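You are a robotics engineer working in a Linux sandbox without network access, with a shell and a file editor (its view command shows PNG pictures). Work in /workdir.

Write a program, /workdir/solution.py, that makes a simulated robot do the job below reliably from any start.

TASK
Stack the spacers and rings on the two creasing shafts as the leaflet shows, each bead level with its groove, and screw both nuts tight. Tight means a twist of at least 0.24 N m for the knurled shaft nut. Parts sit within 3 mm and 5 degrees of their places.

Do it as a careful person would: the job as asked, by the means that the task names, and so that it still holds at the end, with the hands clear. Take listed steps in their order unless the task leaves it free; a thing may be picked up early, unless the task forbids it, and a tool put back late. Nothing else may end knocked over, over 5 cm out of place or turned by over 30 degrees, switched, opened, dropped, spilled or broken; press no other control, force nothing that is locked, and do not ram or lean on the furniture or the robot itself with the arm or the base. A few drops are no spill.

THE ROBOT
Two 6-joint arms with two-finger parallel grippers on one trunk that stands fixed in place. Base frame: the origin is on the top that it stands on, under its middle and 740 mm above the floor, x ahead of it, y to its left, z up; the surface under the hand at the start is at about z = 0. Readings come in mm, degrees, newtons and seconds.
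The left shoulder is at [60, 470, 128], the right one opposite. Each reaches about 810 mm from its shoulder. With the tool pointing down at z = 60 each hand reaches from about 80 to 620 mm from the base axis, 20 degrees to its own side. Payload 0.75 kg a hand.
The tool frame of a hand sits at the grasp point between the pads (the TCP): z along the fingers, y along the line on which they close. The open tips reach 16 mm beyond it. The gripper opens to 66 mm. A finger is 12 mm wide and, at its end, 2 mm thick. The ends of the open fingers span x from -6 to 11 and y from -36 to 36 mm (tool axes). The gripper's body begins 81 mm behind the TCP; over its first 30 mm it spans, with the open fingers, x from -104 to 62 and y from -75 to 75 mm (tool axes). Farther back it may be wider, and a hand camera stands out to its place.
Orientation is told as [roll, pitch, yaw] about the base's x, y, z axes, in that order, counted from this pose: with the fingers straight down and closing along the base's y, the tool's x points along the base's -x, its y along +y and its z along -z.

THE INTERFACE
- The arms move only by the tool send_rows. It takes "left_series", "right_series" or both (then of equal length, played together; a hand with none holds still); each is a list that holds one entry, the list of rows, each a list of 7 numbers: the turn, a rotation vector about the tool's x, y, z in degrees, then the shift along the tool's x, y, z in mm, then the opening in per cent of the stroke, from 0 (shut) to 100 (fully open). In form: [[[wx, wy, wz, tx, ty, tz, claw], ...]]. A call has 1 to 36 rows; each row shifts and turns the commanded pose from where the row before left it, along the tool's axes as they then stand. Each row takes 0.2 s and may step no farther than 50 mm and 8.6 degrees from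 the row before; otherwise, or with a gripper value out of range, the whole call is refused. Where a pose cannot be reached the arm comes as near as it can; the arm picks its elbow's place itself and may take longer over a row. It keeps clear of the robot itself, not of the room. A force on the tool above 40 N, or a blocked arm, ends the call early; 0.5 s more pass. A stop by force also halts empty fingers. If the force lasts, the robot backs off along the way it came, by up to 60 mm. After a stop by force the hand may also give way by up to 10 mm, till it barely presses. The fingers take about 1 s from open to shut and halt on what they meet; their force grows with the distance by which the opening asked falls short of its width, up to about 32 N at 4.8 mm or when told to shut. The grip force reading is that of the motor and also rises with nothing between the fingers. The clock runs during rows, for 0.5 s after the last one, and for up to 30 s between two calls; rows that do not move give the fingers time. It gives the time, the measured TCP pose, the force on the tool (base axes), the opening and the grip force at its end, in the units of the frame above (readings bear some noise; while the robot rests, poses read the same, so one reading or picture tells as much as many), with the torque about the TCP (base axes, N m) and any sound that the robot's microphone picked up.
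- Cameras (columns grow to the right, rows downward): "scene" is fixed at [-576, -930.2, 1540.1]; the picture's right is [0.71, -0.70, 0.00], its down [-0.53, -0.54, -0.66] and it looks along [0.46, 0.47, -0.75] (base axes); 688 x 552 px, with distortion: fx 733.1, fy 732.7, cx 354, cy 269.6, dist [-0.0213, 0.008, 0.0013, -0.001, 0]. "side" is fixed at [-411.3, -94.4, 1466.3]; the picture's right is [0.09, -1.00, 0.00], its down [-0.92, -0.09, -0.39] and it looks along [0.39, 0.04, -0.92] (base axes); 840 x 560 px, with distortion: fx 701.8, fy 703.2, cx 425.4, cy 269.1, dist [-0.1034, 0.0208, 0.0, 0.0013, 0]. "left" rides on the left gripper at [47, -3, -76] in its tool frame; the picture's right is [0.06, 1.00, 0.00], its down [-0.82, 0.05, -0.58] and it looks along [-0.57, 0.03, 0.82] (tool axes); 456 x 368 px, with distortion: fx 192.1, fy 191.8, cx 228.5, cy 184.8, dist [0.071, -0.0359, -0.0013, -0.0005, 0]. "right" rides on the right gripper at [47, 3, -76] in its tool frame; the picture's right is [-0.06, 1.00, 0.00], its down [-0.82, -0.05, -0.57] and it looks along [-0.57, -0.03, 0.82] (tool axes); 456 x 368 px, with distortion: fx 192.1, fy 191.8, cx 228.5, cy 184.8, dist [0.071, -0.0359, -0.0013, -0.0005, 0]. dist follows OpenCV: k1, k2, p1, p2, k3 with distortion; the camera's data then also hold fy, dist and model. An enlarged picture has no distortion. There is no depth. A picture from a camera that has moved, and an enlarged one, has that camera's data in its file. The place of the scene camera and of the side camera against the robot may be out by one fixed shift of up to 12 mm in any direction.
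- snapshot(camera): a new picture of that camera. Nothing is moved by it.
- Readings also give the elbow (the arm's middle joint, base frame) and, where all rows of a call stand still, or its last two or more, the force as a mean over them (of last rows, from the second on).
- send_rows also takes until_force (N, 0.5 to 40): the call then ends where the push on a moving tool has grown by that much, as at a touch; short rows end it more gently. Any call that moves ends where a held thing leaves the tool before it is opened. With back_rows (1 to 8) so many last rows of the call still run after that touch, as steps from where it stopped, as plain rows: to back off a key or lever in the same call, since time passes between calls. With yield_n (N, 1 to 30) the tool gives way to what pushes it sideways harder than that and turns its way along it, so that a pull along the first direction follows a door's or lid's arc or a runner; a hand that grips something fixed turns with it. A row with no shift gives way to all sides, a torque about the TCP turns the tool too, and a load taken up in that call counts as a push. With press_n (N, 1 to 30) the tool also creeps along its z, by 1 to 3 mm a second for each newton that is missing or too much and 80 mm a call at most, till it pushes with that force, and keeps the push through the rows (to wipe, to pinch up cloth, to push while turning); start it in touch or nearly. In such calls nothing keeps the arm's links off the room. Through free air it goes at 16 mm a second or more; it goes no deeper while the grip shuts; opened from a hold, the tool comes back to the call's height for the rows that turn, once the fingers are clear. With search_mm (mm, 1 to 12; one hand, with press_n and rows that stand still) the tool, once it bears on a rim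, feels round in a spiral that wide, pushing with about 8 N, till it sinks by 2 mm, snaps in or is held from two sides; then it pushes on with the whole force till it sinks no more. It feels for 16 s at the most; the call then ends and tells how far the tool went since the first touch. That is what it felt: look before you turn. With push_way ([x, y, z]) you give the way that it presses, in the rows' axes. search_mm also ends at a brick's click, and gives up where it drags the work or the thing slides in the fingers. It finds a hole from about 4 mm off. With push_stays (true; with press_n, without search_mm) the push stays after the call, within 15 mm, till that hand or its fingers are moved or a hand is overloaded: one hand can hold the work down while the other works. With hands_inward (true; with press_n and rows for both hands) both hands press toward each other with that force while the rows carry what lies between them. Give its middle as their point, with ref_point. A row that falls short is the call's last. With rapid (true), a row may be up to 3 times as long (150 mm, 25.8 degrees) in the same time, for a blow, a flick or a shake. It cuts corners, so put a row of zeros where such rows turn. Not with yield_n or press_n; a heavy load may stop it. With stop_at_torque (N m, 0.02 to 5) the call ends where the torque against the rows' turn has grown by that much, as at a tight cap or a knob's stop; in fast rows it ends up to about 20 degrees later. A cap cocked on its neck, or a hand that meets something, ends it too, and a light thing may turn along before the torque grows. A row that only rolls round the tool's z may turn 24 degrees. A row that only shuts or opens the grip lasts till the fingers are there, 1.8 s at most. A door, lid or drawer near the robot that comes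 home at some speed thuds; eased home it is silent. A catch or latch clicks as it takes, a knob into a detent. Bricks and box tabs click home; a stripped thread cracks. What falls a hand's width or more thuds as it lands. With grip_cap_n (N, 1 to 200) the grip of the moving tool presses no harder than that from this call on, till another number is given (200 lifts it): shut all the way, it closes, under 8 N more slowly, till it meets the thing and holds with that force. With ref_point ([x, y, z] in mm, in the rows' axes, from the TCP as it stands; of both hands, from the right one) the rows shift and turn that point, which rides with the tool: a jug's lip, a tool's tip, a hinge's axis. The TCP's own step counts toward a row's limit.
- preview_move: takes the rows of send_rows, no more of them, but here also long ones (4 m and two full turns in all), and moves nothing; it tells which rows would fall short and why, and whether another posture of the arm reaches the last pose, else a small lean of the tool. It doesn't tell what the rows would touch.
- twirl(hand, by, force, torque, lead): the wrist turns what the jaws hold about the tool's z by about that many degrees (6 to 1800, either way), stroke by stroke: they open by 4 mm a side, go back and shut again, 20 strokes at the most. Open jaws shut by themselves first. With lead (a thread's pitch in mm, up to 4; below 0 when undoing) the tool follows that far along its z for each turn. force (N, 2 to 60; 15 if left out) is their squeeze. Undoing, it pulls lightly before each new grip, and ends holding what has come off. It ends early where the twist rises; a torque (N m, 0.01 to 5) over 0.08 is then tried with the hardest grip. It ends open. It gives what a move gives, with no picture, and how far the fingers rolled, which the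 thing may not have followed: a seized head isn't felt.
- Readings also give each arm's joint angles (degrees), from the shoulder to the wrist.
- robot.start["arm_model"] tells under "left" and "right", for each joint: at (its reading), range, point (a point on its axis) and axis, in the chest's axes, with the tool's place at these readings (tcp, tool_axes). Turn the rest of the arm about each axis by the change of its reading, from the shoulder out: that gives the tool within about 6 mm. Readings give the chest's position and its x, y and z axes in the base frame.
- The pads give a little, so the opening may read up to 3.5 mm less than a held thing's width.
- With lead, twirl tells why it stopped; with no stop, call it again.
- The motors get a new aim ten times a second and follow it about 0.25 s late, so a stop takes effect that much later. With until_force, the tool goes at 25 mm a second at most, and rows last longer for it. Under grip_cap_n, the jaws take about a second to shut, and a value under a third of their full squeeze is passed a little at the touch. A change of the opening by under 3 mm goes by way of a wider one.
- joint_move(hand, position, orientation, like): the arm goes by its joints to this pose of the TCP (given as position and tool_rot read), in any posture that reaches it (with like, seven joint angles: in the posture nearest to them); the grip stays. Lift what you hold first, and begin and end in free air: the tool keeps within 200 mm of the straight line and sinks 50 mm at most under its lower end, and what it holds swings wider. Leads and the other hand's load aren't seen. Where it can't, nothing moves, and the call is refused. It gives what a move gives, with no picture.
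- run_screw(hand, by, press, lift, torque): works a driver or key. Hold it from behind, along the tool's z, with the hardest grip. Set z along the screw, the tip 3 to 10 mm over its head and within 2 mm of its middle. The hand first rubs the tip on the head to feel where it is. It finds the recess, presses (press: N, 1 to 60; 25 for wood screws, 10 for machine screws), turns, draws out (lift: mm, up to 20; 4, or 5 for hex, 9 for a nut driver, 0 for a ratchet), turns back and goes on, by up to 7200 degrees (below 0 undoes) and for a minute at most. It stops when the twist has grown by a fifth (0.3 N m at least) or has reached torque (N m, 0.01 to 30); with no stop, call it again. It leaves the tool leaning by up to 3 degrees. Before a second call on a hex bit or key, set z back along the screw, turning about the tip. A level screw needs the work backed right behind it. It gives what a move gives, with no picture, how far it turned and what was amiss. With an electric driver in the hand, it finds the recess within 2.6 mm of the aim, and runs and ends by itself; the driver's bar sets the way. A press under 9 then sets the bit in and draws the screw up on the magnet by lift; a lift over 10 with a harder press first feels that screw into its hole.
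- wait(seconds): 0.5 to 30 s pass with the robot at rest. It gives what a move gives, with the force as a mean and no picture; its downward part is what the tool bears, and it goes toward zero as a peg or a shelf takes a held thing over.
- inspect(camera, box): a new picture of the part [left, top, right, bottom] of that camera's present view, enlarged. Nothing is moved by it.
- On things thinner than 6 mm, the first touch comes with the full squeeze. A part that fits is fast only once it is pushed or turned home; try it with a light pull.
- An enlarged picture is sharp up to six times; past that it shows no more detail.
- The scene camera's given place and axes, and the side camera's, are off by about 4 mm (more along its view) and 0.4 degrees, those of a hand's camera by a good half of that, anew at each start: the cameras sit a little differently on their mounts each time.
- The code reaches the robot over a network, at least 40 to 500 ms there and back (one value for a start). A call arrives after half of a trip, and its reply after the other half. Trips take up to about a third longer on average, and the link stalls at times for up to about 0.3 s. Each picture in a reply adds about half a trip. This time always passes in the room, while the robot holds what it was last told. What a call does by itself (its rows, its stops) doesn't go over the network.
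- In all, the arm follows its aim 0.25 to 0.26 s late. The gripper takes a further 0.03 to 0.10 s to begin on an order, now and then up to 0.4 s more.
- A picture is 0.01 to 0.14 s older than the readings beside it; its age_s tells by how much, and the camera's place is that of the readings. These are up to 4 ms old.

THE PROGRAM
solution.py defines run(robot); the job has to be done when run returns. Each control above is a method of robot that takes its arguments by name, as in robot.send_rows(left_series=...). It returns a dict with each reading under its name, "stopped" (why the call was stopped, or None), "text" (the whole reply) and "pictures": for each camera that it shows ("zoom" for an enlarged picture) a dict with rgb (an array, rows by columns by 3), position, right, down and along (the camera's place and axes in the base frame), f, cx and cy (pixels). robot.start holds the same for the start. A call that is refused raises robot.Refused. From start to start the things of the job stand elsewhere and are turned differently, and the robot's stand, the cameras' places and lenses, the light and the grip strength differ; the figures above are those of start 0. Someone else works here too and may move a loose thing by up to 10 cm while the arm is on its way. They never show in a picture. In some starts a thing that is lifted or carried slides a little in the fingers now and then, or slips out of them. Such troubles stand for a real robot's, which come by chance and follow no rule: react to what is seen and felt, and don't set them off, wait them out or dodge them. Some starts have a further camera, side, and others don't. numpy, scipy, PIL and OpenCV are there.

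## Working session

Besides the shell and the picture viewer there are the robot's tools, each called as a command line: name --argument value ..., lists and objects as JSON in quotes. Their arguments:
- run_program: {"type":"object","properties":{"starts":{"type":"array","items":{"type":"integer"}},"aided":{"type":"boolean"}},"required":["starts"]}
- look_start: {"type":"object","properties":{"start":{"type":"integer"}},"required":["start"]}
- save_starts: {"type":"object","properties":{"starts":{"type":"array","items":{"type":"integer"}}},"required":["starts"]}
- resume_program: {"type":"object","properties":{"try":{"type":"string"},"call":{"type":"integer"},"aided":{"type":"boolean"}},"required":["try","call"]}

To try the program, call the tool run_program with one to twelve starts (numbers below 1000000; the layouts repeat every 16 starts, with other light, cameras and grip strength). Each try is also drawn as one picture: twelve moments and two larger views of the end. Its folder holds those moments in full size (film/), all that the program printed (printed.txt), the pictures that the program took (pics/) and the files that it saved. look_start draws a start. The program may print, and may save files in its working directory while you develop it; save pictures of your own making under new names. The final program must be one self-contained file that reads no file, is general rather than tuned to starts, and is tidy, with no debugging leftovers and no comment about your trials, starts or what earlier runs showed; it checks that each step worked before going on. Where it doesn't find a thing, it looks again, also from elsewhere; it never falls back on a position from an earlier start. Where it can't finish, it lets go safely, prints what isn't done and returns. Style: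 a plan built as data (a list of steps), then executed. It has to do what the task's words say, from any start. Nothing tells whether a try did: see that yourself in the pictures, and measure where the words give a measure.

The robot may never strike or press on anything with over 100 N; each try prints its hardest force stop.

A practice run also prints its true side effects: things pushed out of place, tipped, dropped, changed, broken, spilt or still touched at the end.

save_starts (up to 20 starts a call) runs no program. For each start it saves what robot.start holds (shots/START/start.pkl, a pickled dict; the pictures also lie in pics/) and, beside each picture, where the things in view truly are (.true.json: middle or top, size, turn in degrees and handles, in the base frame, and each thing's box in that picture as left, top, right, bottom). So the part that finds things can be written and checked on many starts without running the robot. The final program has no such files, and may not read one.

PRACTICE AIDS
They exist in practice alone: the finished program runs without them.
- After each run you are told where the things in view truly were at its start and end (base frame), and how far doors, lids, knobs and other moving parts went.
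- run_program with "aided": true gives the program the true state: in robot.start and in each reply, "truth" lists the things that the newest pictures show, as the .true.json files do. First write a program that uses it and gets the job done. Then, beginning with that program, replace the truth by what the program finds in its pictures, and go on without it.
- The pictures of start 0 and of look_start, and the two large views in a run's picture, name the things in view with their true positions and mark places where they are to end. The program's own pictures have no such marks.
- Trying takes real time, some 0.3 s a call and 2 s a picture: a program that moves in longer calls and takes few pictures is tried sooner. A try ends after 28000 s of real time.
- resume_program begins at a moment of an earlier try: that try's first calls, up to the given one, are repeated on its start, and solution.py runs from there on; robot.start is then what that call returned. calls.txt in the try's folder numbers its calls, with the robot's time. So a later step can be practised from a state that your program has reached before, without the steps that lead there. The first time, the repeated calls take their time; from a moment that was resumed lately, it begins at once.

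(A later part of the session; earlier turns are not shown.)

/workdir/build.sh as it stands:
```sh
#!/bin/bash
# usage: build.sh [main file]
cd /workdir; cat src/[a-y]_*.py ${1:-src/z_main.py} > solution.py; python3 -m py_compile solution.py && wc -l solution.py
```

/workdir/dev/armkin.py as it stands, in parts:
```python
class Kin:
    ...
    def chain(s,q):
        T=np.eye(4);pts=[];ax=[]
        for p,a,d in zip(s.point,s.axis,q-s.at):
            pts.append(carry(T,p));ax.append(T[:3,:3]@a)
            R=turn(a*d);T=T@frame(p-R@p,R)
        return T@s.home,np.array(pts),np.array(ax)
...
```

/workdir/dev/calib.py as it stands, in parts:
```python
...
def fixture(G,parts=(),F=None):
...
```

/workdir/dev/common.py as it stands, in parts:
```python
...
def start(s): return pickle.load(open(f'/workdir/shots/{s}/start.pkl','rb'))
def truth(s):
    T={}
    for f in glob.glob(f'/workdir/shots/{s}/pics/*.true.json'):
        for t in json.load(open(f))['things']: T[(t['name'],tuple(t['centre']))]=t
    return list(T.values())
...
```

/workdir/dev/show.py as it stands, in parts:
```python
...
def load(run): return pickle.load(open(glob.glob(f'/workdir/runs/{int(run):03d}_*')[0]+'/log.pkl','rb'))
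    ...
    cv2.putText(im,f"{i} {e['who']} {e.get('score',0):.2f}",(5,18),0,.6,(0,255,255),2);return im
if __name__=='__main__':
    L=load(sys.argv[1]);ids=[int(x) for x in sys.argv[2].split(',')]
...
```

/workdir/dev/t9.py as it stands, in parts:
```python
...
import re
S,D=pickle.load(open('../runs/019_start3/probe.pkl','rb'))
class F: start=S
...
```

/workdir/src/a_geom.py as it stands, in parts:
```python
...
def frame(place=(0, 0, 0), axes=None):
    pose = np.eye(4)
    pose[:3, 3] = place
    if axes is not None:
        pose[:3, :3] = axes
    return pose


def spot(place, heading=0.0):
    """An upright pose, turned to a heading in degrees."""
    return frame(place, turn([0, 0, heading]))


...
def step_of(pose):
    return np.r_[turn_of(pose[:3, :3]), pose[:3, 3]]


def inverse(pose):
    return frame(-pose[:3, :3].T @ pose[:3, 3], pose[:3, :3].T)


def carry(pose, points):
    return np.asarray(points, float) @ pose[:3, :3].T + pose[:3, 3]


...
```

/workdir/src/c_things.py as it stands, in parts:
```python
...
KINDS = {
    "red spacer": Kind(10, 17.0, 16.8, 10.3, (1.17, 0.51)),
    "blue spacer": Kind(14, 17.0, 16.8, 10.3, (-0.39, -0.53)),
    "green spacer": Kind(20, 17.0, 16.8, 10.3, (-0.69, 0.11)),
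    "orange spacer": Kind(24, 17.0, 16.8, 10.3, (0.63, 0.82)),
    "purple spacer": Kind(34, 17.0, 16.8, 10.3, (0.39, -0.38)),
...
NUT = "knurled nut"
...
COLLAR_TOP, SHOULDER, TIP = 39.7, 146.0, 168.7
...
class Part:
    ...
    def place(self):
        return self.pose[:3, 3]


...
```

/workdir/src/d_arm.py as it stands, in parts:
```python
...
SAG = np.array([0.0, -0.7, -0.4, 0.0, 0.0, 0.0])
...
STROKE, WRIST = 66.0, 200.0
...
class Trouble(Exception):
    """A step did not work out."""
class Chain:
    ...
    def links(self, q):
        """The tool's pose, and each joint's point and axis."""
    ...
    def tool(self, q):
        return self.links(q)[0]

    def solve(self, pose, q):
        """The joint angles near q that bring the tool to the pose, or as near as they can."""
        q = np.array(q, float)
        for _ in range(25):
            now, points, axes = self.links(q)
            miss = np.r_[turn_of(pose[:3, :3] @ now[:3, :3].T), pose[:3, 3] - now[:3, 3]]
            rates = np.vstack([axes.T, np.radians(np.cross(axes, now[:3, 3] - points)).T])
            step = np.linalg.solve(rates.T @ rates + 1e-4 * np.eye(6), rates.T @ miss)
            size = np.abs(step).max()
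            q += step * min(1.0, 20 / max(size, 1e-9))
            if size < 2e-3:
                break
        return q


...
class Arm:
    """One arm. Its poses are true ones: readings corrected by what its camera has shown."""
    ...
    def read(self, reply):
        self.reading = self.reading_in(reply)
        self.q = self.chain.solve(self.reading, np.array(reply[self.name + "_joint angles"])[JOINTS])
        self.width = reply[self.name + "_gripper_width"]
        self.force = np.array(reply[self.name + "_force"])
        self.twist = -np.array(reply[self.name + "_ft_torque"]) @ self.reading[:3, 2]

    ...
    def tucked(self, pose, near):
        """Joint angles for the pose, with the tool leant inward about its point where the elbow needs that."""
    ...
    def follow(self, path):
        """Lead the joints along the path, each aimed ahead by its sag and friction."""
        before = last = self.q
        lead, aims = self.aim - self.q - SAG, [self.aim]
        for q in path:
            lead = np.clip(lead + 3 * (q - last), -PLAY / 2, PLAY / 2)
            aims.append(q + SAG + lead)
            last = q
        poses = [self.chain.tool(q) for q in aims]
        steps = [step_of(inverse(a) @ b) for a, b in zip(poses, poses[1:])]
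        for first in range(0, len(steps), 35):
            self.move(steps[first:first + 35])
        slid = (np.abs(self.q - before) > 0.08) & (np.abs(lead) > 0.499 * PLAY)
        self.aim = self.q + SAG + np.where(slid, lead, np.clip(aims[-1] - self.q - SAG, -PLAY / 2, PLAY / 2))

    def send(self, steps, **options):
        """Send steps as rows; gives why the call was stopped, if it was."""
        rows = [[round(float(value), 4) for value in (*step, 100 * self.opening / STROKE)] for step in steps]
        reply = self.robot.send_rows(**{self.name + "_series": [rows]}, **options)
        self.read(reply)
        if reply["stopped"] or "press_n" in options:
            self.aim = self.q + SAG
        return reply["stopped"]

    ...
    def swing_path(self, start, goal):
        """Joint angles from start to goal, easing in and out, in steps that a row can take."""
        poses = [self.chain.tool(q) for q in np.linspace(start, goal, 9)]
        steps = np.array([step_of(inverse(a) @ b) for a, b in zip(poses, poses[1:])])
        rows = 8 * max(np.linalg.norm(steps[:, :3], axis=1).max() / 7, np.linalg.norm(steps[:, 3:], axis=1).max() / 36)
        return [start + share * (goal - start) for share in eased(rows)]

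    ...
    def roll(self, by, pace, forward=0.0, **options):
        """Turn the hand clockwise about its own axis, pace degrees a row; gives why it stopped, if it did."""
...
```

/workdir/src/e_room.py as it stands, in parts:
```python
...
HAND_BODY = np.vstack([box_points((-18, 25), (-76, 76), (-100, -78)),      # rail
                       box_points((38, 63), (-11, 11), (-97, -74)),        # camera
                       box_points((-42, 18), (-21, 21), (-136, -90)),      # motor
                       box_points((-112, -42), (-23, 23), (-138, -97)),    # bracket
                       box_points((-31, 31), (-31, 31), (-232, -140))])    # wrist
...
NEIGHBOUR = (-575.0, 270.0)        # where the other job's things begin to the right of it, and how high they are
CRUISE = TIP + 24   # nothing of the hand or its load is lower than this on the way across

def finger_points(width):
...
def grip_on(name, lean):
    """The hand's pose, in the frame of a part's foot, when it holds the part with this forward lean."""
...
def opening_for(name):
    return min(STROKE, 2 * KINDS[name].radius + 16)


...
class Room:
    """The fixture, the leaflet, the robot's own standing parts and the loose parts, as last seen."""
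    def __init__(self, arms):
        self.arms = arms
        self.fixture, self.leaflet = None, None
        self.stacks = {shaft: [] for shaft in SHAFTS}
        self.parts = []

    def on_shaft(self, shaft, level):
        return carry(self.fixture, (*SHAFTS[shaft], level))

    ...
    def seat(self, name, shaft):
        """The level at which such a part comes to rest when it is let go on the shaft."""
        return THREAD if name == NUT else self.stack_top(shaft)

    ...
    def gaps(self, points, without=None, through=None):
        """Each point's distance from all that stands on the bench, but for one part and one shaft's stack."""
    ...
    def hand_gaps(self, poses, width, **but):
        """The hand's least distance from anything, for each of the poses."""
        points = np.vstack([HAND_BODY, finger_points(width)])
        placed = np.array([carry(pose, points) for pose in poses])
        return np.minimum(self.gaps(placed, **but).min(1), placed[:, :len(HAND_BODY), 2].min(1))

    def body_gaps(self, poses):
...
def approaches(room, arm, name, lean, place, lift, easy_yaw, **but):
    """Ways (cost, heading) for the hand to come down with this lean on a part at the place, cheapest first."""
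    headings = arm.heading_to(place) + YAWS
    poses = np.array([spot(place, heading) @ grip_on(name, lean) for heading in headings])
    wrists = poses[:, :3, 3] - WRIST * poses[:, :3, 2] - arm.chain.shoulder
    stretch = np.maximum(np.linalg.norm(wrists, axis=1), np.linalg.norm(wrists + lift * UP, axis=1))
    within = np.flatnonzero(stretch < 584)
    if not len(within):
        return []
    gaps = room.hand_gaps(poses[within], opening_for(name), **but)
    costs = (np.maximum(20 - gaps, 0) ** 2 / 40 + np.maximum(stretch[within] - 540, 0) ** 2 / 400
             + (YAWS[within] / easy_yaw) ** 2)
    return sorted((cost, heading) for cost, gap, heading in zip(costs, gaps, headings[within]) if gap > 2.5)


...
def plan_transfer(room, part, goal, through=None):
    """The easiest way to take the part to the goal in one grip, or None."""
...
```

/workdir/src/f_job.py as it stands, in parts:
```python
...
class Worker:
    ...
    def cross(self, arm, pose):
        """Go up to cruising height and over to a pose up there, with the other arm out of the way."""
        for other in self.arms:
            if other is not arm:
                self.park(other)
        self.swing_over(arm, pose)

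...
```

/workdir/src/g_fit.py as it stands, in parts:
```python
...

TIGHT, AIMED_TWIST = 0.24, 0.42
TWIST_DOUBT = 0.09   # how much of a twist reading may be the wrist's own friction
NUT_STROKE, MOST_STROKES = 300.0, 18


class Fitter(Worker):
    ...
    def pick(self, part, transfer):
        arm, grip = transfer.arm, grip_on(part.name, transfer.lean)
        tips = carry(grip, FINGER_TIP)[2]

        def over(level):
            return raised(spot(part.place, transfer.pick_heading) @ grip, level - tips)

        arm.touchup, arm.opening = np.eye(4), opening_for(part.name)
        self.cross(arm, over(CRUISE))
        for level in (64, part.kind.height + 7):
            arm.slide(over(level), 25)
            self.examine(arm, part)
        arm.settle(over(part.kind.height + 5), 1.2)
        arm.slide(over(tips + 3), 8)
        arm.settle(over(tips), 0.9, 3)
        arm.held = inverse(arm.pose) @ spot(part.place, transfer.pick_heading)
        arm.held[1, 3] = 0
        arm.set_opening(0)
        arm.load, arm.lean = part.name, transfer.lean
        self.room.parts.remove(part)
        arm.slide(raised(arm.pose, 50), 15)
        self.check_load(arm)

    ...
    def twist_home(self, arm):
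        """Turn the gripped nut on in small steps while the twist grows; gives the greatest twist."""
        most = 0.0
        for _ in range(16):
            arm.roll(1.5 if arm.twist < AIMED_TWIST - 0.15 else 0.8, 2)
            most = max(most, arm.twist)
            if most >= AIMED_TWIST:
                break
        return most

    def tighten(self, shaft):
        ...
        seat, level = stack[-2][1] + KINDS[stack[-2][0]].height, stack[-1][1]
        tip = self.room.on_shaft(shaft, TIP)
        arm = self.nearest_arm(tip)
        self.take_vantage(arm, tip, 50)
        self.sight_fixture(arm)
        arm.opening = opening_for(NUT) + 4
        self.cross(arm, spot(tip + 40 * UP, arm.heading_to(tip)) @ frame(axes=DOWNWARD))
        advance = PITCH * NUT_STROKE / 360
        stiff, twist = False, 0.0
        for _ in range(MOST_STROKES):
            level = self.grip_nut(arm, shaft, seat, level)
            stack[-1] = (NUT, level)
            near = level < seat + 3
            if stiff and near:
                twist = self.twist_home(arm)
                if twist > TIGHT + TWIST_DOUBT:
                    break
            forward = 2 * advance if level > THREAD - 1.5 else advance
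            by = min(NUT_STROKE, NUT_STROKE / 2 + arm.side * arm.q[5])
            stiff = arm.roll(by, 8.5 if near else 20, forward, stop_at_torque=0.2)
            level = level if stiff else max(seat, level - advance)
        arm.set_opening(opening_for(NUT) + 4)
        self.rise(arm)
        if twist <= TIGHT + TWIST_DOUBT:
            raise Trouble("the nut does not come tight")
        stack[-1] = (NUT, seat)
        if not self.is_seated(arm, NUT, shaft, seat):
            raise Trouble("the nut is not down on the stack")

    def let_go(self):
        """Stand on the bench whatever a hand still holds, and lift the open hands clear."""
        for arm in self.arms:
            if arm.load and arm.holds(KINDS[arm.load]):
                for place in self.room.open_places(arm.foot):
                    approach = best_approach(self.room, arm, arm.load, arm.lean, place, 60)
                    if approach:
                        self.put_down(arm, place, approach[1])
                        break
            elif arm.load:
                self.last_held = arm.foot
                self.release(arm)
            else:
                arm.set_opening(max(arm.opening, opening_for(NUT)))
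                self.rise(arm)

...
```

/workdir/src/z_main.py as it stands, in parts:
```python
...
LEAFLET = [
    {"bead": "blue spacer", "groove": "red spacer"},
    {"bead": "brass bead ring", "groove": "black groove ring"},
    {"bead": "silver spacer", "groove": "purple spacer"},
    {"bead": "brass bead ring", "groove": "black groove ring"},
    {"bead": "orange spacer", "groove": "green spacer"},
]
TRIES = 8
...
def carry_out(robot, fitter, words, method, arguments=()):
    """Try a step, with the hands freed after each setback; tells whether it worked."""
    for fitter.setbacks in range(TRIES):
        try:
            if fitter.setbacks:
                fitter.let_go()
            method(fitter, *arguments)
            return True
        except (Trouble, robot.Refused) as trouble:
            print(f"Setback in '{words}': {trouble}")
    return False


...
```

```bash
cd /workdir/dev; cat > t10.py <<'EOF'
from common import *
import re
S,D=pickle.load(open('../runs/019_start3/probe.pkl','rb'))
class F: start=S
arms={n:Arm(F,n) for n in('left','right')}
rows=[]
for nm,name,P,qs,g,text in D:
    if abs(P[1,3])<=230: continue
    a=arms[nm];best=[]
    short='short' in text
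    pts=np.vstack([HAND_BODY,finger_points(opening_for(name))])
    m=re.findall(r'row (\d)',text)
    out=[]
    for q in qs:
        T,pp,ax=a.chain.links(q);H=carry(T,pts)
        seg=pp[2]-pp[1];off=H-pp[1];t=np.clip(off@seg/(seg@seg),0,1)
        d_up=np.linalg.norm(off-t[:,None]*seg,axis=1).min()
        rad=np.hypot(*(H-pp[1])[:,:2].T)
        out.append((d_up,np.linalg.norm(H-pp[1],axis=1).min(),rad[H[:,2]<100].min() if (H[:,2]<100).any() else 999,q[2],q[4]))
    out=np.array(out)
    rows.append((short,g,*out.min(0)[:3],out[:,3].max(),out[:,4].min(),out[:,4].max()))
    if short and g>10: print(nm,round(g),out.min(0),out.max(0)[3:],qs[-1].round(),text[:200].replace('\n',' '))
R=np.array(rows,float)
for k,n in enumerate(['g','up','sh','rad','q2max','q4min','q4max']):
    print(n,np.percentile(R[R[:,0]==1,k+1],[0,10,50,90,100]),np.percentile(R[R[:,0]==0,k+1],[0,10,50,90,100]))
EOF
python3 t10.py | cut -c1-260 | tail -40
```

```text
left 19 [ 95.61  95.61  90.32 121.05  60.29] [151.53 112.51] [  89.   -6.  152.   31.   60. -148.] left hand would fall short: row 6 (row 6: the arm would meet the robot's body; short by 65.0 mm and 5.0 degrees; no clear posture reaches the last pose from here
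right 12 [ 88.84  88.84  87.36 118.4   50.19] [155.85 110.35] [  4. -15. 156.  31.  50.  53.] right hand would fall short: row 6 (row 6: the arm would meet the robot's body; short by 36.0 mm and 9.0 degrees; no clear posture reaches the last pose from here; it
left 30 [108.18 108.18 105.02 116.64  51.55] [150.3  109.98] [117. -13. 150. -11.  52. -40.] left hand would fall short: row 6 (row 6: the arm would meet the robot's body; short by 23.0 mm and 3.0 degrees; no clear posture reaches the last pose from here; it d
left 29 [101.38 101.38  99.13 116.33  49.64] [151.09 109.09] [117. -14. 151. -14.  50. -51.] left hand would fall short: row 6 (row 6: the arm would meet the robot's body; short by 16.0 mm and 3.0 degrees; no clear posture reaches the last pose from here; it d
left 19 [ 90.79  90.79  91.26 116.34  60.27] [153.6  114.23] [ 84. -14. 154. -37.  60. 136.] left hand would fall short: row 6 (row 6: the arm would meet the robot's body; short by 15.0 mm and 4.0 degrees; no clear posture reaches the last pose from here; it d
right 30 [111.4  111.4  104.59 116.79  48.54] [155.11 103.23] [ 78. -10. 155. -48.  49. 131.] right hand would fall short: row 6 (row 6: the arm would meet the robot's body; short by 5.0 mm and 1.0 degrees; no clear posture reaches the last pose from here; it 
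right 26 [102.19 102.19  97.73 120.08  59.99] [150.42 111.  ] [  83.   -6.  150.   33.   60. -146.] right hand would fall short: row 6 (row 6: the arm would meet the robot's body; short by 38.0 mm and 1.0 degrees; no clear posture reaches the last pose from he
left 29 [102.8  102.8  100.6  118.04  53.4 ] [150.85 108.6 ] [ 34. -10. 151.  27.  53.  44.] left hand would fall short: row 6 (row 6: the arm would meet the robot's body; short by 5.0 mm and 1.0 degrees; no clear posture reaches the last pose from here; it do
left 27 [107.25 107.25 105.66 117.05  48.78] [152.87 106.24] [126. -12. 153. -32.  49. -55.] left hand would fall short: row 6 (row 6: the arm would meet the robot's body; short by 12.0 mm and 2.0 degrees; no clear posture reaches the last pose from here; it d
right 34 [ 92.8   92.8  115.54 114.88  59.09] [151.05 115.23] [  16.  -17.  151.   25.   59. -131.] right hand would fall short: row 6 (row 6: the arm would meet the robot's body; short by 11.0 mm and 3.0 degrees; no clear posture reaches the last pose from he
left 34 [ 97.23  97.23 107.3  117.09  64.43] [149.51 115.21] [  23.  -10.  150.   31.   64. -143.] left hand would fall short: row 6 (row 6: the arm would meet the robot's body; short by 16.0 mm and 2.0 degrees; no clear posture reaches the last pose from here
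right 13 [104.43 111.19 111.12 121.13  66.28] [145.94 114.8 ] [ 43.  -2. 146. -20.  66. 159.] right hand would fall short: row 5, 6 (row 5: the arm would meet the robot's body; short by 12.0 mm and 1.0 degrees; no clear posture reaches the last pose from here;
left 25 [ 96.1   96.1   93.81 116.77  49.94] [152.53 110.86] [  18.  -16.  153.   14.   50. -127.] left hand would fall short: row 6 (row 6: the arm would meet the robot's body; short by 29.0 mm and 6.0 degrees; no clear posture reaches the last pose from here
left 21 [107.69 107.69 109.25 117.38  62.72] [148.29 116.37] [105. -11. 148. -17.  63. 150.] left hand would fall short: row 6 (row 6: the arm would meet the robot's body; short by 41.0 mm and 4.0 degrees; no clear posture reaches the last pose from here; it d
left 17 [101.88 101.88  97.69 119.01  56.9 ] [149.75 111.24] [112.  -9. 150. -22.  57. -35.] left hand would fall short: row 6 (row 6: the arm would meet the robot's body; short by 34.0 mm and 3.0 degrees; no clear posture reaches the last pose from here; it d
left 10 [ 86.8   86.8   85.41 118.11  50.32] [156.27 110.99] [  14.  -16.  156.   31.   50. -126.] left hand would fall short: row 6 (row 6: the arm would meet the robot's body; short by 38.0 mm and 11.0 degrees; no clear posture reaches the last pose from her
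right 22 [ 93.88  93.88  91.43 118.34  54.09] [152.71 111.2 ] [  38.  -12.  153.   27.   54. -135.] right hand would fall short: row 6 (row 6: the arm would meet the robot's body; short by 17.0 mm and 3.0 degrees; no clear posture reaches the last pose from he
left 35 [111.61 111.61 110.12 115.65  43.02] [154.28 102.94] [ 65. -13. 154. -37.  43. -66.] left hand would fall short: row 6 (row 6: the arm would meet the robot's body; short by 4.0 mm and 1.0 degrees; no clear posture reaches the last pose from here; it do
right 11 [ 91.19  91.19 104.32 116.14  62.54] [150.05 117.8 ] [140. -15. 150. -21.  63. 141.] right hand would fall short: row 6 (row 6: the arm would meet the robot's body; short by 46.0 mm and 9.0 degrees; no clear posture reaches the last pose from here; it
right 23 [112.54 115.11 111.46 118.67  59.85] [148.08 112.89] [  54.   -8.  148.   18.   60. -151.] right hand would fall short: row 6 (row 6: the arm would meet the robot's body; short by 23.0 mm and 1.0 degrees; no clear posture reaches the last pose from he
right 18 [102.55 102.55 102.38 115.89  47.23] [152.04 108.03] [134. -15. 152. -16.  47. -64.] right hand would fall short: row 6 (row 6: the arm would meet the robot's body; short by 4.0 mm and 1.0 degrees; no clear posture reaches the last pose from here; it 
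right 15 [ 91.15  91.15  85.66 121.45  60.38] [152.34 113.36] [ 70.  -7. 152. -31.  60. 148.] right hand would fall short: row 6 (row 6: the arm would meet the robot's body; short by 61.0 mm and 6.0 degrees; no clear posture reaches the last pose from here; it
right 18 [103.43 103.43 101.99 117.13  49.25] [153.43 107.26] [ 14. -13. 153. -32.  49. -55.] right hand would fall short: row 6 (row 6: the arm would meet the robot's body; short by 4.0 mm and 1.0 degrees; no clear posture reaches the last pose from here; it 
right 35 [107.38 107.38 116.57 114.63  54.87] [149.81 113.18] [  45.  -16.  150.   11.   55. -137.] right hand would fall short: row 6 (row 6: the arm would meet the robot's body; short by 14.0 mm and 3.0 degrees; no clear posture reaches the last pose from he
right 30 [113.06 113.06 116.32 115.14  64.72] [146.36 116.77] [  44.  -11.  146.   17.   65. -149.] right hand would fall short: row 6 (row 6: the arm would meet the robot's body; short by 13.0 mm and 1.0 degrees; no clear posture reaches the last pose from he
left 33 [103.96 103.96 116.35 116.56  59.56] [148.11 112.59] [ 86. -10. 148.  22.  60.  37.] left hand would fall short: row 6 (row 6: the arm would meet the robot's body; short by 19.0 mm and 2.0 degrees; no clear posture reaches the last pose from here; it d
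left 21 [ 99.16  99.16  95.83 117.81  52.06] [152.78 112.89] [  37.  -16.  153.   11.   52. -139.] left hand would fall short: row 6 (row 6: the arm would meet the robot's body; short by 44.0 mm and 10.0 degrees; no clear posture reaches the last pose from her
left 18 [ 88.61  88.61 100.18 118.02  60.52] [151.47 116.84] [  91.  -15.  151.   21.   61. -143.] left hand would fall short: row 5, 6 (row 5: the arm would meet the robot's body; short by 7.0 mm and 1.0 degrees; no clear posture reaches the last pose from he
right 30 [102.05 102.05 110.77 115.14  54.8 ] [150.15 113.34] [ 90. -16. 150. -11.  55. -41.] right hand would fall short: row 6 (row 6: the arm would meet the robot's body; short by 5.0 mm and 1.0 degrees; no clear posture reaches the last pose from here; it 
left 22 [ 98.92  98.92  97.49 116.78  49.54] [154.22 108.57] [ 41. -14. 154. -32.  50. 124.] left hand would fall short: row 6 (row 6: the arm would meet the robot's body; short by 8.0 mm and 2.0 degrees; no clear posture reaches the last pose from here; it do
g [-2.81  2.83 18.07 32.75 35.4 ] [ 2.34 24.22 47.63 62.45 69.96]
up [ 69.11  80.31  97.23 108.91 113.06] [ 73.62 110.   137.48 172.18 206.47]
sh [ 69.11  80.31  98.92 110.77 115.11] [ 74.02 112.   139.96 184.67 225.72]
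rad [ 65.68  77.4   99.13 111.39 116.57] [ 93.59 115.73 144.84 188.97 238.93]
q2max [145.25 148.12 151.53 156.24 158.76] [117.71 131.45 144.61 151.41 158.13]
q4min [43.02 49.31 57.09 64.34 68.08] [26.96 40.51 53.58 68.08 77.73]
q4max [102.94 107.88 113.18 116.83 118.58] [ 88.84  95.13 103.92 111.17 117.1 ]
```

```bash
cd /workdir; python3 - <<'EOF'
import re
def sub(path, old, new):
    s=open(path).read(); assert s.count(old)==1,(path,old,s.count(old)); open(path,'w').write(s.replace(old,new))
# --- arm: preview
sub('src/d_arm.py','''    def send(self, steps, **options):
        """Send steps as rows; gives why the call was stopped, if it was."""
        rows = [[round(float(value), 4) for value in (*step, 100 * self.opening / STROKE)] for step in steps]
        reply = self.robot.send_rows(**{self.name + "_series": [rows]}, **options)
''','''    def series(self, steps):
        rows = [[round(float(value), 4) for value in (*step, 100 * self.opening / STROKE)] for step in steps]
        return {self.name + "_series": [rows]}

    def would_reach(self, poses):
        """Whether the robot would let the hand pass through the poses."""
        aims = [self.aim] + [self.tucked(pose, self.q) for pose in poses]
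        return "fall short" not in self.robot.preview_move(**self.series(self.chain.steps(aims)))["text"]

    def send(self, steps, **options):
        """Send steps as rows; gives why the call was stopped, if it was."""
        reply = self.robot.send_rows(**self.series(steps), **options)
''')
sub('src/d_arm.py','''    def solve(self, pose, q):
''','''    def steps(self, path):
        """The tool's steps, each along its own axes, on a path of joint angles."""
        poses = [self.tool(q) for q in path]
        return np.array([step_of(inverse(a) @ b) for a, b in zip(poses, poses[1:])])

    def solve(self, pose, q):
''')
sub('src/d_arm.py','''        poses = [self.chain.tool(q) for q in aims]
        steps = [step_of(inverse(a) @ b) for a, b in zip(poses, poses[1:])]
''','''        steps = self.chain.steps(aims)
''')
sub('src/d_arm.py','''        poses = [self.chain.tool(q) for q in np.linspace(start, goal, 9)]
        steps = np.array([step_of(inverse(a) @ b) for a, b in zip(poses, poses[1:])])
''','''        steps = self.chain.steps(np.linspace(start, goal, 9))
''')
# --- room: shoulder sphere, barred grips
sub('src/e_room.py','''CRUISE = TIP + 24''','''SHOULDER_ROOM = 112.0   # the robot keeps its hands this far from its shoulders
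CRUISE = TIP + 24''')
sub('src/e_room.py','''        self.parts = []

''','''        self.parts = []
        self.barred = []   # ways down (arm, place, lean, heading) that the robot would not follow

''')
sub('src/e_room.py','''        return np.minimum(self.gaps(placed, **but).min(1), placed[:, :len(HAND_BODY), 2].min(1))
''','''        gaps = [self.gaps(placed, **but), placed[:, :len(HAND_BODY), 2]]
        gaps += [np.linalg.norm(placed - arm.chain.shoulder - arm.shift, axis=-1) - SHOULDER_ROOM for arm in self.arms]
        return np.min([gap.min(1) for gap in gaps], 0)
''')
sub('src/e_room.py','''    within = np.flatnonzero(stretch < 584)
''','''    for other, where, other_lean, heading in room.barred:
        if other is arm and np.linalg.norm(where - place) < 20 and abs(other_lean - lean) < 13:
            stretch[np.abs(headings - heading) < 20] = np.inf
    within = np.flatnonzero(stretch < 584)
''')
sub('src/g_fit.py','''        self.cross(arm, over(CRUISE))
''','''        self.cross(arm, over(CRUISE))
        if not arm.would_reach([over(level) for level in (130, 64, tips)]):
            self.room.barred.append((arm, part.place, transfer.lean, transfer.pick_heading))
            raise Trouble(f"the hand cannot come down on the {part.name} this way")
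''')
# --- nuts
sub('src/g_fit.py','''TIGHT, AIMED_TWIST = 0.24, 0.42
TWIST_DOUBT = 0.09   # how much of a twist reading may be the wrist's own friction
NUT_STROKE, MOST_STROKES = 300.0, 18
''','''TIGHT, AIMED_TWIST = 0.24, 0.52
TWIST_DOUBT = 0.15   # how much of a twist reading may be the wrist's own friction
NUT_STROKE, MOST_STROKES = 300.0, 20
''')
sub('src/g_fit.py','''        """Turn the gripped nut on in small steps while the twist grows; gives the greatest twist."""
        most = 0.0
        for _ in range(16):
            arm.roll(1.5 if arm.twist < AIMED_TWIST - 0.15 else 0.8, 2)
            most = max(most, arm.twist)
            if most >= AIMED_TWIST:
                break
        return most
''','''        """Turn the gripped nut on in small steps while the twist grows; gives the twist that it bore."""
        readings, borne = [0.0, 0.0], 0.0
        while borne < AIMED_TWIST and len(readings) < 16:
            arm.roll(2, 2)
            readings.append(arm.twist)
            borne = max(borne, np.median(readings[-3:]))
        return borne
''')
sub('src/g_fit.py','''        stiff, twist = False, 0.0
''','''        stiff, twists = False, []
''')
sub('src/g_fit.py','''                twist = self.twist_home(arm)
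                if twist > TIGHT + TWIST_DOUBT:
                    break
''','''                twists.append(self.twist_home(arm))
                if twists[-1] >= AIMED_TWIST or sum(twist > TIGHT + TWIST_DOUBT for twist in twists) == 3:
                    break
                stiff = twists[-1] > TWIST_DOUBT
                continue
''')
sub('src/g_fit.py','''        if twist <= TIGHT + TWIST_DOUBT:
''','''        if not twists or twists[-1] <= TIGHT + TWIST_DOUBT:
''')
sub('src/g_fit.py','''        for arm in self.arms:
            if arm.load and arm.holds''','''        for arm in self.arms:
            arm.aim = arm.q + SAG
            if arm.load and arm.holds''')
sub('src/z_main.py','''    for fitter.setbacks in range(TRIES):
        try:
            if fitter.setbacks:
''','''    for setbacks in range(TRIES):
        fitter.setbacks = setbacks
        try:
            if setbacks:
''')
EOF
cat > dev/tplan.py <<'EOF'
from common import *
fx=pickle.load(open('fx.pkl','rb'))
class Fake:
    def __init__(s,k): s.start=start(k)
ORDER=[("blue spacer","bead"),("red spacer","groove"),("brass bead ring","bead"),("black groove ring","groove"),("silver spacer","bead"),("purple spacer","groove"),("brass bead ring","bead"),("black groove ring","groove"),("orange spacer","bead"),("green spacer","groove"),(NUT,"bead"),(NUT,"groove")]
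def world(s):
    rb=Fake(s);arms=[Arm(rb,h) for h in('left','right')];room=Room(arms)
    room.fixture=frame((130,-35,0)) if s%16 in(0,13,14) else frame((180,15,0))
    room.leaflet=room.fixture@inverse(fx[s,'scene'][0])@fx[s,'scene'][2]
    room.parts=[Part(t['name'].replace('shaft ',''),frame((*t['centre'][:2],0)),1) for t in truth(s) if t['name'].replace('shaft ','') in KINDS]
    return room
if __name__=='__main__':
  for s in range(16):
    room=world(s)
    out=[];t0=time.time()
    for name,shaft in ORDER:
        goal=room.on_shaft(shaft,max(room.seat(name,shaft),110))
        o=[(plan_transfer(room,p,goal,shaft),p) for p in room.parts if p.name==name]
        ok=[x for x in o if x[0]]
        if not ok: out.append(name[:3]+':NONE'+str(o[0][1].place[:2]));p=o[0][1]
        else:
            t,p=min(ok,key=lambda x:x[0].cost)
            g=room.hand_gaps([spot(p.place,t.pick_heading)@grip_on(name,t.lean)],opening_for(name),without=p)[0]
            out.append(f"{name[:3]}:{t.arm.name[0]}{t.lean or ''}"+(f" g{g:.0f}" if g<12 else ''))
        room.parts.remove(p);room.stacks[shaft].append((name,room.seat(name,shaft)))
    print(s,round(time.time()-t0,1),' '.join(out))
EOF
cd dev; python3 tplan.py
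```

```text
0 7.0 blu:r12 red:r bra:l bla:r sil:l pur:r-24 bra:l12 bla:r-12 ora:l gre:r knu:r12 knu:l24
1 4.9 blu:l red:r12 bra:l-12 bla:r sil:l12 pur:r bra:l-12 bla:r ora:l gre:r knu:l knu:r
2 6.2 blu:r24 red:l12 bra:l bla:r sil:l-24 pur:r12 bra:l-24 bla:r ora:l gre:r knu:l12 knu:r12
3 4.1 blu:r24 red:l24 bra:l bla:r sil:l pur:r bra:l12 bla:r ora:l12 gre:r knu:l knu:r
4 6.5 blu:r24 red:l12 bra:l bla:r24 sil:l pur:r12 bra:l12 bla:l12 g8 ora:r24 g5 gre:r-12 knu:l knu:r
5 4.5 blu:r24 red:l12 bra:l bla:r sil:r24 pur:r12 bra:l-12 bla:r ora:l-12 gre:r knu:l knu:r34
6 3.8 blu:r-24 g7 red:l12 bra:l bla:r sil:l24 pur:r12 bra:l bla:r ora:l gre:r knu:l knu:r
7 4.1 blu:r24 red:l12 bra:l bla:r sil:l24 pur:r bra:l bla:r ora:l gre:r knu:l-12 knu:r
8 4.7 blu:r24 red:l12 bra:l bla:r sil:l pur:r24 bra:l-12 bla:r ora:l gre:r knu:l knu:r
9 6.1 blu:r24 red:l24 bra:l bla:r sil:l-12 pur:r bra:r24 bla:r ora:l gre:r g5 knu:l knu:r
10 6.6 blu:r24 red:l12 bra:l bla:r sil:l-12 pur:r bra:l24 bla:r12 ora:l gre:r knu:l knu:r-24
11 5.6 blu:r24 red:l12 bra:l bla:r sil:l pur:r bra:l bla:r-24 ora:l gre:r knu:l knu:r
12 6.4 blu:r24 red:r g9 bra:l bla:r sil:l24 pur:r12 bra:l bla:r-24 ora:l gre:r knu:l12 knu:r12
13 6.2 blu:r-24 red:l24 bra:l bla:r sil:l pur:r bra:l-24 g10 bla:r ora:l gre:r knu:r12 knu:l24
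14 5.7 blu:r12 red:l24 bra:l bla:r sil:l pur:r bra:l bla:r-24 g12 ora:l gre:r knu:r12 knu:l34 g10
15 7.3 blu:r24 red:l12 bra:l bla:r-12 sil:l pur:r bra:l-12 bla:l24 g5 ora:l gre:r knu:l-12 knu:r g10
```

```bash
cd /workdir; ./build.sh "src/z_main.py exp/dbg.py"
```

```text
1682 solution.py
```

run_program --starts '[1,2,4,6,13,14]' --aided true

```text
start 1: the program ran to its end; ended at 1125 s after 779 calls; force stops 0; side effects: none; picture: runs/020_start1/film.png
truly, at the start (base frame, mm): blue spacer middle [296.0, 156.0, 7.0], turned -95.0 degrees; brass bead ring middle [237.0, 429.0, 7.0], turned 74.0 degrees; silver spacer middle [15.0, 86.0, 21.0], turned -3.0 degrees; brass bead ring middle [40.0, 297.0, 7.0], turned -178.0 degrees; orange spacer middle [104.0, 162.0, 12.0], turned 121.0 degrees; red spacer middle [280.0, -4.0, 5.0], turned -151.0 degrees; black groove ring middle [132.0, -228.0, 11.0], turned -17.0 degrees; purple spacer middle [259.0, -130.0, 17.0], turned -40.0 degrees; black groove ring middle [243.0, -228.0, 11.0], turned -172.0 degrees; green spacer middle [100.0, -92.0, 10.0], turned -108.0 degrees; knurled shaft nut middle [304.0, 235.0, 8.0], turned 53.0 degrees; knurled shaft nut middle [-24.0, -261.0, 8.0], turned 85.0 degrees; leaflet middle [467.0, 73.0, 133.0], turned -91.0 degrees; rubber feed roller middle [252.0, -635.0, 24.0], turned 180.0 degrees; roller rest middle [215.0, -635.0, 14.0], turned -90.0 degrees; brass glue roller middle [180.0, -641.0, 25.0], turned 180.0 degrees
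truly, at the end (base frame, mm): blue spacer middle [180.0, 70.0, 47.0], turned -117.0 degrees; brass bead ring middle [180.0, 70.0, 61.0], turned 42.0 degrees; silver spacer middle [180.0, 70.0, 89.0], turned 1.0 degrees; brass bead ring middle [180.0, 70.0, 117.0], turned -161.0 degrees; orange spacer middle [180.0, 70.0, 136.0], turned 138.0 degrees; red spacer middle [180.0, -40.0, 45.0], turned -143.0 degrees; black groove ring middle [180.0, -40.0, 117.0], turned -18.0 degrees; purple spacer middle [180.0, -40.0, 89.0], turned -27.0 degrees; black groove ring middle [180.0, -40.0, 61.0], turned -153.0 degrees; green spacer middle [180.0, -40.0, 138.0], turned -98.0 degrees; knurled shaft nut middle [180.0, 70.0, 155.0], turned 11.0 degrees; knurled shaft nut middle [180.0, -40.0, 155.0], turned 81.0 degrees; rubber feed roller middle [252.0, -635.0, 24.0], turned 180.0 degrees; roller rest middle [215.0, -635.0, 14.0], turned -90.0 degrees; brass glue roller middle [180.0, -641.0, 25.0], turned 180.0 degrees; glue trough middle [70.0, -645.0, 14.0], turned -90.0 degrees
Setback in 'put a orange spacer on the bead shaft': the orange spacer is not in the fingers
Setback in 'put a green spacer on the groove shaft': stopped in row 1 (right hand): the held thing left the tool; the commanded pose is now the measured one
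Both shafts are stacked and both nuts are tight.

start 2: the program ran to its end; ended at 1236 s after 1059 calls; force stops 3, the hardest at 40 N; side effects: none; picture: runs/020_start2/film.png
truly, at the start (base frame, mm): blue spacer middle [219.0, -185.0, 7.0], turned -171.0 degrees; brass bead ring middle [136.0, 224.0, 7.0], turned 7.0 degrees; silver spacer middle [61.0, 321.0, 21.0], turned -10.0 degrees; brass bead ring middle [165.0, 352.0, 7.0], turned -93.0 degrees; orange spacer middle [260.0, 213.0, 12.0], turned 144.0 degrees; red spacer middle [280.0, 76.0, 5.0], turned -66.0 degrees; black groove ring middle [-1.0, -219.0, 11.0], turned -32.0 degrees; purple spacer middle [299.0, -18.0, 17.0], turned 161.0 degrees; black groove ring middle [167.0, -292.0, 11.0], turned 175.0 degrees; green spacer middle [134.0, -168.0, 10.0], turned 37.0 degrees; knurled shaft nut middle [29.0, 102.0, 8.0], turned -86.0 degrees; knurled shaft nut middle [30.0, -90.0, 8.0], turned -50.0 degrees; rubber feed roller middle [252.0, -635.0, 24.0], turned 180.0 degrees; roller rest middle [215.0, -635.0, 14.0], turned -90.0 degrees; brass glue roller middle [180.0, -641.0, 25.0], turned 180.0 degrees; glue trough middle [70.0, -645.0, 14.0], turned -90.0 degrees
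truly, at the end (base frame, mm): blue spacer middle [180.0, 70.0, 47.0], turned -146.0 degrees; brass bead ring middle [180.0, 70.0, 61.0], turned -4.0 degrees; silver spacer middle [180.0, 70.0, 89.0], turned 53.0 degrees; brass bead ring middle [180.0, 70.0, 117.0], turned -129.0 degrees; orange spacer middle [180.0, 70.0, 136.0], turned 56.0 degrees; red spacer middle [180.0, -40.0, 45.0], turned -52.0 degrees; black groove ring middle [180.0, -40.0, 117.0], turned -70.0 degrees; purple spacer middle [180.0, -40.0, 89.0], turned 170.0 degrees; black groove ring middle [180.0, -40.0, 61.0], turned -174.0 degrees; green spacer middle [180.0, -40.0, 138.0], turned -6.0 degrees; knurled shaft nut middle [180.0, 70.0, 155.0], turned -113.0 degrees; knurled shaft nut middle [180.0, -40.0, 155.0], turned -112.0 degrees; rubber feed roller middle [252.0, -635.0, 24.0], turned 180.0 degrees; roller rest middle [215.0, -635.0, 14.0], turned -90.0 degrees; brass glue roller middle [180.0, -641.0, 25.0], turned 180.0 degrees; glue trough middle [70.0, -645.0, 14.0], turned -90.0 degrees
Setback in 'put a silver spacer on the bead shaft': stopped in row 6 (left hand): the held thing left the tool; the commanded pose is now the measured one
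Setback in 'put a brass bead ring on the bead shaft': the hand cannot come down on the brass bead ring this way
Setback in 'put a brass bead ring on the bead shaft': stopped in row 6 (left hand): the held thing left the tool; the commanded pose is now the measured one
Setback in 'put a brass bead ring on the bead shaft': the pose is out of reach
Setback in 'put a nut on the groove shaft': stopped in row 6 (right hand): the held thing left the tool; the commanded pose is now the measured one
Both shafts are stacked and both nuts are tight.

start 4: the program ran to its end; ended at 734 s after 464 calls; force stops 0; side effects: none; picture: runs/020_start4/film.png
truly, at the start (base frame, mm): blue spacer middle [184.0, -189.0, 7.0], turned 2.0 degrees; brass bead ring middle [263.0, 150.0, 7.0], turned -78.0 degrees; silver spacer middle [25.0, 129.0, 21.0], turned -168.0 degrees; brass bead ring middle [292.0, 306.0, 7.0], turned -158.0 degrees; orange spacer middle [266.0, -41.0, 12.0], turned -100.0 degrees; red spacer middle [175.0, 185.0, 5.0], turned -54.0 degrees; black groove ring middle [268.0, 25.0, 11.0], turned 12.0 degrees; purple spacer middle [269.0, -150.0, 17.0], turned 134.0 degrees; black groove ring middle [375.0, -270.0, 11.0], turned -104.0 degrees; green spacer middle [168.0, -336.0, 10.0], turned -4.0 degrees; knurled shaft nut middle [275.0, 413.0, 8.0], turned 152.0 degrees; knurled shaft nut middle [98.0, -184.0, 8.0], turned -128.0 degrees; leaflet middle [435.0, 8.0, 133.0], turned -94.0 degrees; rubber feed roller middle [252.0, -635.0, 24.0], turned 180.0 degrees; roller rest middle [215.0, -635.0, 14.0], turned -90.0 degrees; brass glue roller middle [180.0, -641.0, 25.0], turned 180.0 degrees
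truly, at the end (base frame, mm): blue spacer middle [180.0, 70.0, 47.0], turned -3.0 degrees; brass bead ring middle [180.0, 70.0, 75.0], turned -49.0 degrees; silver spacer middle [25.0, 129.0, 21.0], turned -168.0 degrees; brass bead ring middle [180.0, 70.0, 61.0], turned 155.0 degrees; orange spacer middle [266.0, -41.0, 12.0], turned -100.0 degrees; red spacer middle [180.0, -40.0, 45.0], turned -32.0 degrees; black groove ring middle [268.0, 25.0, 11.0], turned 12.0 degrees; purple spacer middle [269.0, -150.0, 17.0], turned 134.0 degrees; black groove ring middle [375.0, -270.0, 11.0], turned -104.0 degrees; green spacer middle [168.0, -336.0, 10.0], turned -4.0 degrees; knurled shaft nut middle [275.0, 413.0, 8.0], turned 152.0 degrees; knurled shaft nut middle [98.0, -184.0, 8.0], turned -128.0 degrees; rubber feed roller middle [252.0, -635.0, 24.0], turned 180.0 degrees; roller rest middle [215.0, -635.0, 14.0], turned -90.0 degrees; brass glue roller middle [180.0, -641.0, 25.0], turned 180.0 degrees
Setback in 'put a brass bead ring on the bead shaft': the brass bead ring is not down on its seat
Setback in 'put a brass bead ring on the bead shaft': the brass bead ring is not down on its seat
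Setback in 'put a brass bead ring on the bead shaft': no brass bead ring is in sight
Setback in 'put a brass bead ring on the bead shaft': no brass bead ring is in sight
Setback in 'put a brass bead ring on the bead shaft': no brass bead ring is in sight
Setback in 'put a brass bead ring on the bead shaft': no brass bead ring is in sight
Setback in 'put a brass bead ring on the bead shaft': no brass bead ring is in sight
Setback in 'put a brass bead ring on the bead shaft': no brass bead ring is in sight
Not done: put a brass bead ring on the bead shaft
Not done: put a black groove ring on the groove shaft
Not done: put a silver spacer on the bead shaft
Not done: put a purple spacer on the groove shaft
Not done: put a brass bead ring on the bead shaft
Not done: put a black groove ring on the groove shaft
Not done: put a orange spacer on the bead shaft
Not done: put a green spacer on the groove shaft
Not done: put a nut on the bead shaft
Not done: screw the nut on the bead shaft tight
Not done: put a nut on the groove shaft
Not done: screw the nut on the groove shaft tight

start 6: the program ran to its end; ended at 1128 s after 822 calls; force stops 0; side effects: none; picture: runs/020_start6/film.png
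truly, at the start (base frame, mm): blue spacer middle [60.0, -332.0, 7.0], turned -120.0 degrees; brass bead ring middle [74.0, 151.0, 7.0], turned 98.0 degrees; silver spacer middle [297.0, -22.0, 21.0], turned 171.0 degrees; brass bead ring middle [44.0, 263.0, 7.0], turned -174.0 degrees; orange spacer middle [263.0, 169.0, 12.0], turned 118.0 degrees; red spacer middle [205.0, 254.0, 5.0], turned 3.0 degrees; black groove ring middle [385.0, -249.0, 11.0], turned 75.0 degrees; purple spacer middle [307.0, -102.0, 17.0], turned 167.0 degrees; black groove ring middle [150.0, -208.0, 11.0], turned -108.0 degrees; green spacer middle [16.0, -261.0, 10.0], turned 112.0 degrees; knurled shaft nut middle [0.0, 154.0, 8.0], turned 50.0 degrees; knurled shaft nut middle [72.0, -161.0, 8.0], turned -57.0 degrees; rubber feed roller middle [252.0, -635.0, 24.0], turned 180.0 degrees; roller rest middle [215.0, -635.0, 14.0], turned -90.0 degrees; brass glue roller middle [180.0, -641.0, 25.0], turned 180.0 degrees; glue trough middle [70.0, -645.0, 14.0], turned -90.0 degrees
truly, at the end (base frame, mm): blue spacer middle [180.0, 70.0, 47.0], turned -13.0 degrees; brass bead ring middle [180.0, 70.0, 117.0], turned 129.0 degrees; silver spacer middle [180.0, 70.0, 89.0], turned -169.0 degrees; brass bead ring middle [180.0, 70.0, 61.0], turned -155.0 degrees; orange spacer middle [180.0, 70.0, 136.0], turned -83.0 degrees; red spacer middle [180.0, -40.0, 45.0], turned -8.0 degrees; black groove ring middle [180.0, -40.0, 61.0], turned 113.0 degrees; purple spacer middle [180.0, -40.0, 89.0], turned -165.0 degrees; black groove ring middle [180.0, -40.0, 117.0], turned -113.0 degrees; green spacer middle [180.0, -40.0, 138.0], turned 76.0 degrees; knurled shaft nut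 middle [180.0, 70.0, 155.0], turned 74.0 degrees; knurled shaft nut middle [180.0, -40.0, 155.0], turned -89.0 degrees; rubber feed roller middle [252.0, -635.0, 24.0], turned 180.0 degrees; roller rest middle [215.0, -635.0, 14.0], turned -90.0 degrees; brass glue roller middle [180.0, -641.0, 25.0], turned 180.0 degrees
Both shafts are stacked and both nuts are tight.

start 13: the program ran to its end; ended at 1112 s after 722 calls; force stops 2, the hardest at 40 N; side effects: none; picture: runs/020_start13/film.png
truly, at the start (base frame, mm): blue spacer middle [6.0, -336.0, 7.0], turned -138.0 degrees; brass bead ring middle [13.0, 207.0, 7.0], turned -39.0 degrees; silver spacer middle [138.0, 178.0, 21.0], turned 150.0 degrees; brass bead ring middle [75.0, 330.0, 7.0], turned -137.0 degrees; orange spacer middle [216.0, 286.0, 12.0], turned 19.0 degrees; red spacer middle [213.0, 106.0, 5.0], turned -149.0 degrees; black groove ring middle [233.0, -89.0, 11.0], turned 40.0 degrees; purple spacer middle [205.0, -233.0, 17.0], turned 28.0 degrees; black groove ring middle [122.0, -254.0, 11.0], turned 33.0 degrees; green spacer middle [207.0, -348.0, 10.0], turned 28.0 degrees; knurled shaft nut middle [11.0, 102.0, 8.0], turned 56.0 degrees; knurled shaft nut middle [-45.0, -227.0, 8.0], turned 111.0 degrees; leaflet middle [403.0, -50.0, 133.0], turned -90.0 degrees; rubber feed roller middle [202.0, -685.0, 24.0], turned -180.0 degrees; roller rest middle [165.0, -685.0, 14.0], turned -90.0 degrees
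truly, at the end (base frame, mm): blue spacer middle [130.0, 20.0, 47.0], turned 80.0 degrees; brass bead ring middle [130.0, 20.0, 61.0], turned -25.0 degrees; silver spacer middle [130.0, 20.0, 89.0], turned 139.0 degrees; brass bead ring middle [130.0, 20.0, 117.0], turned -68.0 degrees; orange spacer middle [130.0, 20.0, 136.0], turned 108.0 degrees; red spacer middle [130.0, -90.0, 45.0], turned -161.0 degrees; black groove ring middle [130.0, -90.0, 117.0], turned 78.0 degrees; purple spacer middle [130.0, -90.0, 89.0], turned 44.0 degrees; black groove ring middle [130.0, -90.0, 61.0], turned 32.0 degrees; green spacer middle [130.0, -90.0, 138.0], turned -32.0 degrees; knurled shaft nut middle [130.0, -90.0, 155.0], turned 44.0 degrees; knurled shaft nut middle [130.0, 20.0, 155.0], turned 47.0 degrees; rubber feed roller middle [202.0, -685.0, 24.0], turned -180.0 degrees; roller rest middle [165.0, -685.0, 14.0], turned -90.0 degrees; brass glue roller middle [130.0, -690.0, 25.0], turned -180.0 degrees
Setback in 'put a nut on the groove shaft': the knurled nut is not in the fingers
Both shafts are stacked and both nuts are tight.

start 14: the program ran to its end; ended at 843 s after 393 calls; force stops 0; side effects: none; picture: runs/020_start14/film.png
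truly, at the start (base frame, mm): blue spacer middle [215.0, -16.0, 7.0], turned 16.0 degrees; brass bead ring middle [13.0, 127.0, 7.0], turned 168.0 degrees; silver spacer middle [219.0, 73.0, 21.0], turned -175.0 degrees; brass bead ring middle [126.0, 175.0, 7.0], turned 115.0 degrees; orange spacer middle [163.0, 298.0, 12.0], turned 82.0 degrees; red spacer middle [-38.0, 271.0, 5.0], turned 91.0 degrees; black groove ring middle [236.0, -327.0, 11.0], turned 45.0 degrees; purple spacer middle [56.0, -256.0, 17.0], turned 0.0 degrees; black groove ring middle [15.0, -333.0, 11.0], turned 159.0 degrees; green spacer middle [236.0, -150.0, 10.0], turned 169.0 degrees; knurled shaft nut middle [77.0, 318.0, 8.0], turned -61.0 degrees; knurled shaft nut middle [-5.0, -168.0, 8.0], turned -77.0 degrees; rubber feed roller middle [202.0, -685.0, 24.0], turned -180.0 degrees
truly, at the end (base frame, mm): blue spacer middle [130.0, 20.0, 47.0], turned 86.0 degrees; brass bead ring middle [13.0, 127.0, 7.0], turned 168.0 degrees; silver spacer middle [219.0, 73.0, 21.0], turned -175.0 degrees; brass bead ring middle [126.0, 175.0, 7.0], turned 115.0 degrees; orange spacer middle [163.0, 298.0, 12.0], turned 82.0 degrees; red spacer middle [130.0, -90.0, 141.0], turned -160.0 degrees; black groove ring middle [236.0, -327.0, 11.0], turned 45.0 degrees; purple spacer middle [56.0, -256.0, 17.0], turned 0.0 degrees; black groove ring middle [15.0, -333.0, 11.0], turned 159.0 degrees; green spacer middle [236.0, -150.0, 10.0], turned 169.0 degrees; knurled shaft nut middle [77.0, 318.0, 8.0], turned -61.0 degrees; knurled shaft nut middle [-5.0, -168.0, 8.0], turned -77.0 degrees; rubber feed roller middle [202.0, -685.0, 24.0], turned -180.0 degrees; roller rest middle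 [165.0, -685.0, 14.0], turned -90.0 degrees; brass glue roller middle [130.0, -690.0, 25.0], turned -180.0 degrees
Setback in 'put a red spacer on the groove shaft': the red spacer is not down on its seat
Setback in 'put a red spacer on the groove shaft': no red spacer is in sight
Setback in 'put a red spacer on the groove shaft': no red spacer is in sight
Setback in 'put a red spacer on the groove shaft': no red spacer is in sight
Setback in 'put a red spacer on the groove shaft': no red spacer is in sight
Setback in 'put a red spacer on the groove shaft': no red spacer is in sight
Setback in 'put a red spacer on the groove shaft': no red spacer is in sight
Setback in 'put a red spacer on the groove shaft': no red spacer is in sight
Not done: put a red spacer on the groove shaft
Not done: put a brass bead ring on the bead shaft
Not done: put a black groove ring on the groove shaft
Not done: put a silver spacer on the bead shaft
Not done: put a purple spacer on the groove shaft
Not done: put a brass bead ring on the bead shaft
Not done: put a black groove ring on the groove shaft
Not done: put a orange spacer on the bead shaft
Not done: put a green spacer on the groove shaft
Not done: put a nut on the bead shaft
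Not done: screw the nut on the bead shaft tight
Not done: put a nut on the groove shaft
Not done: screw the nut on the groove shaft tight
```

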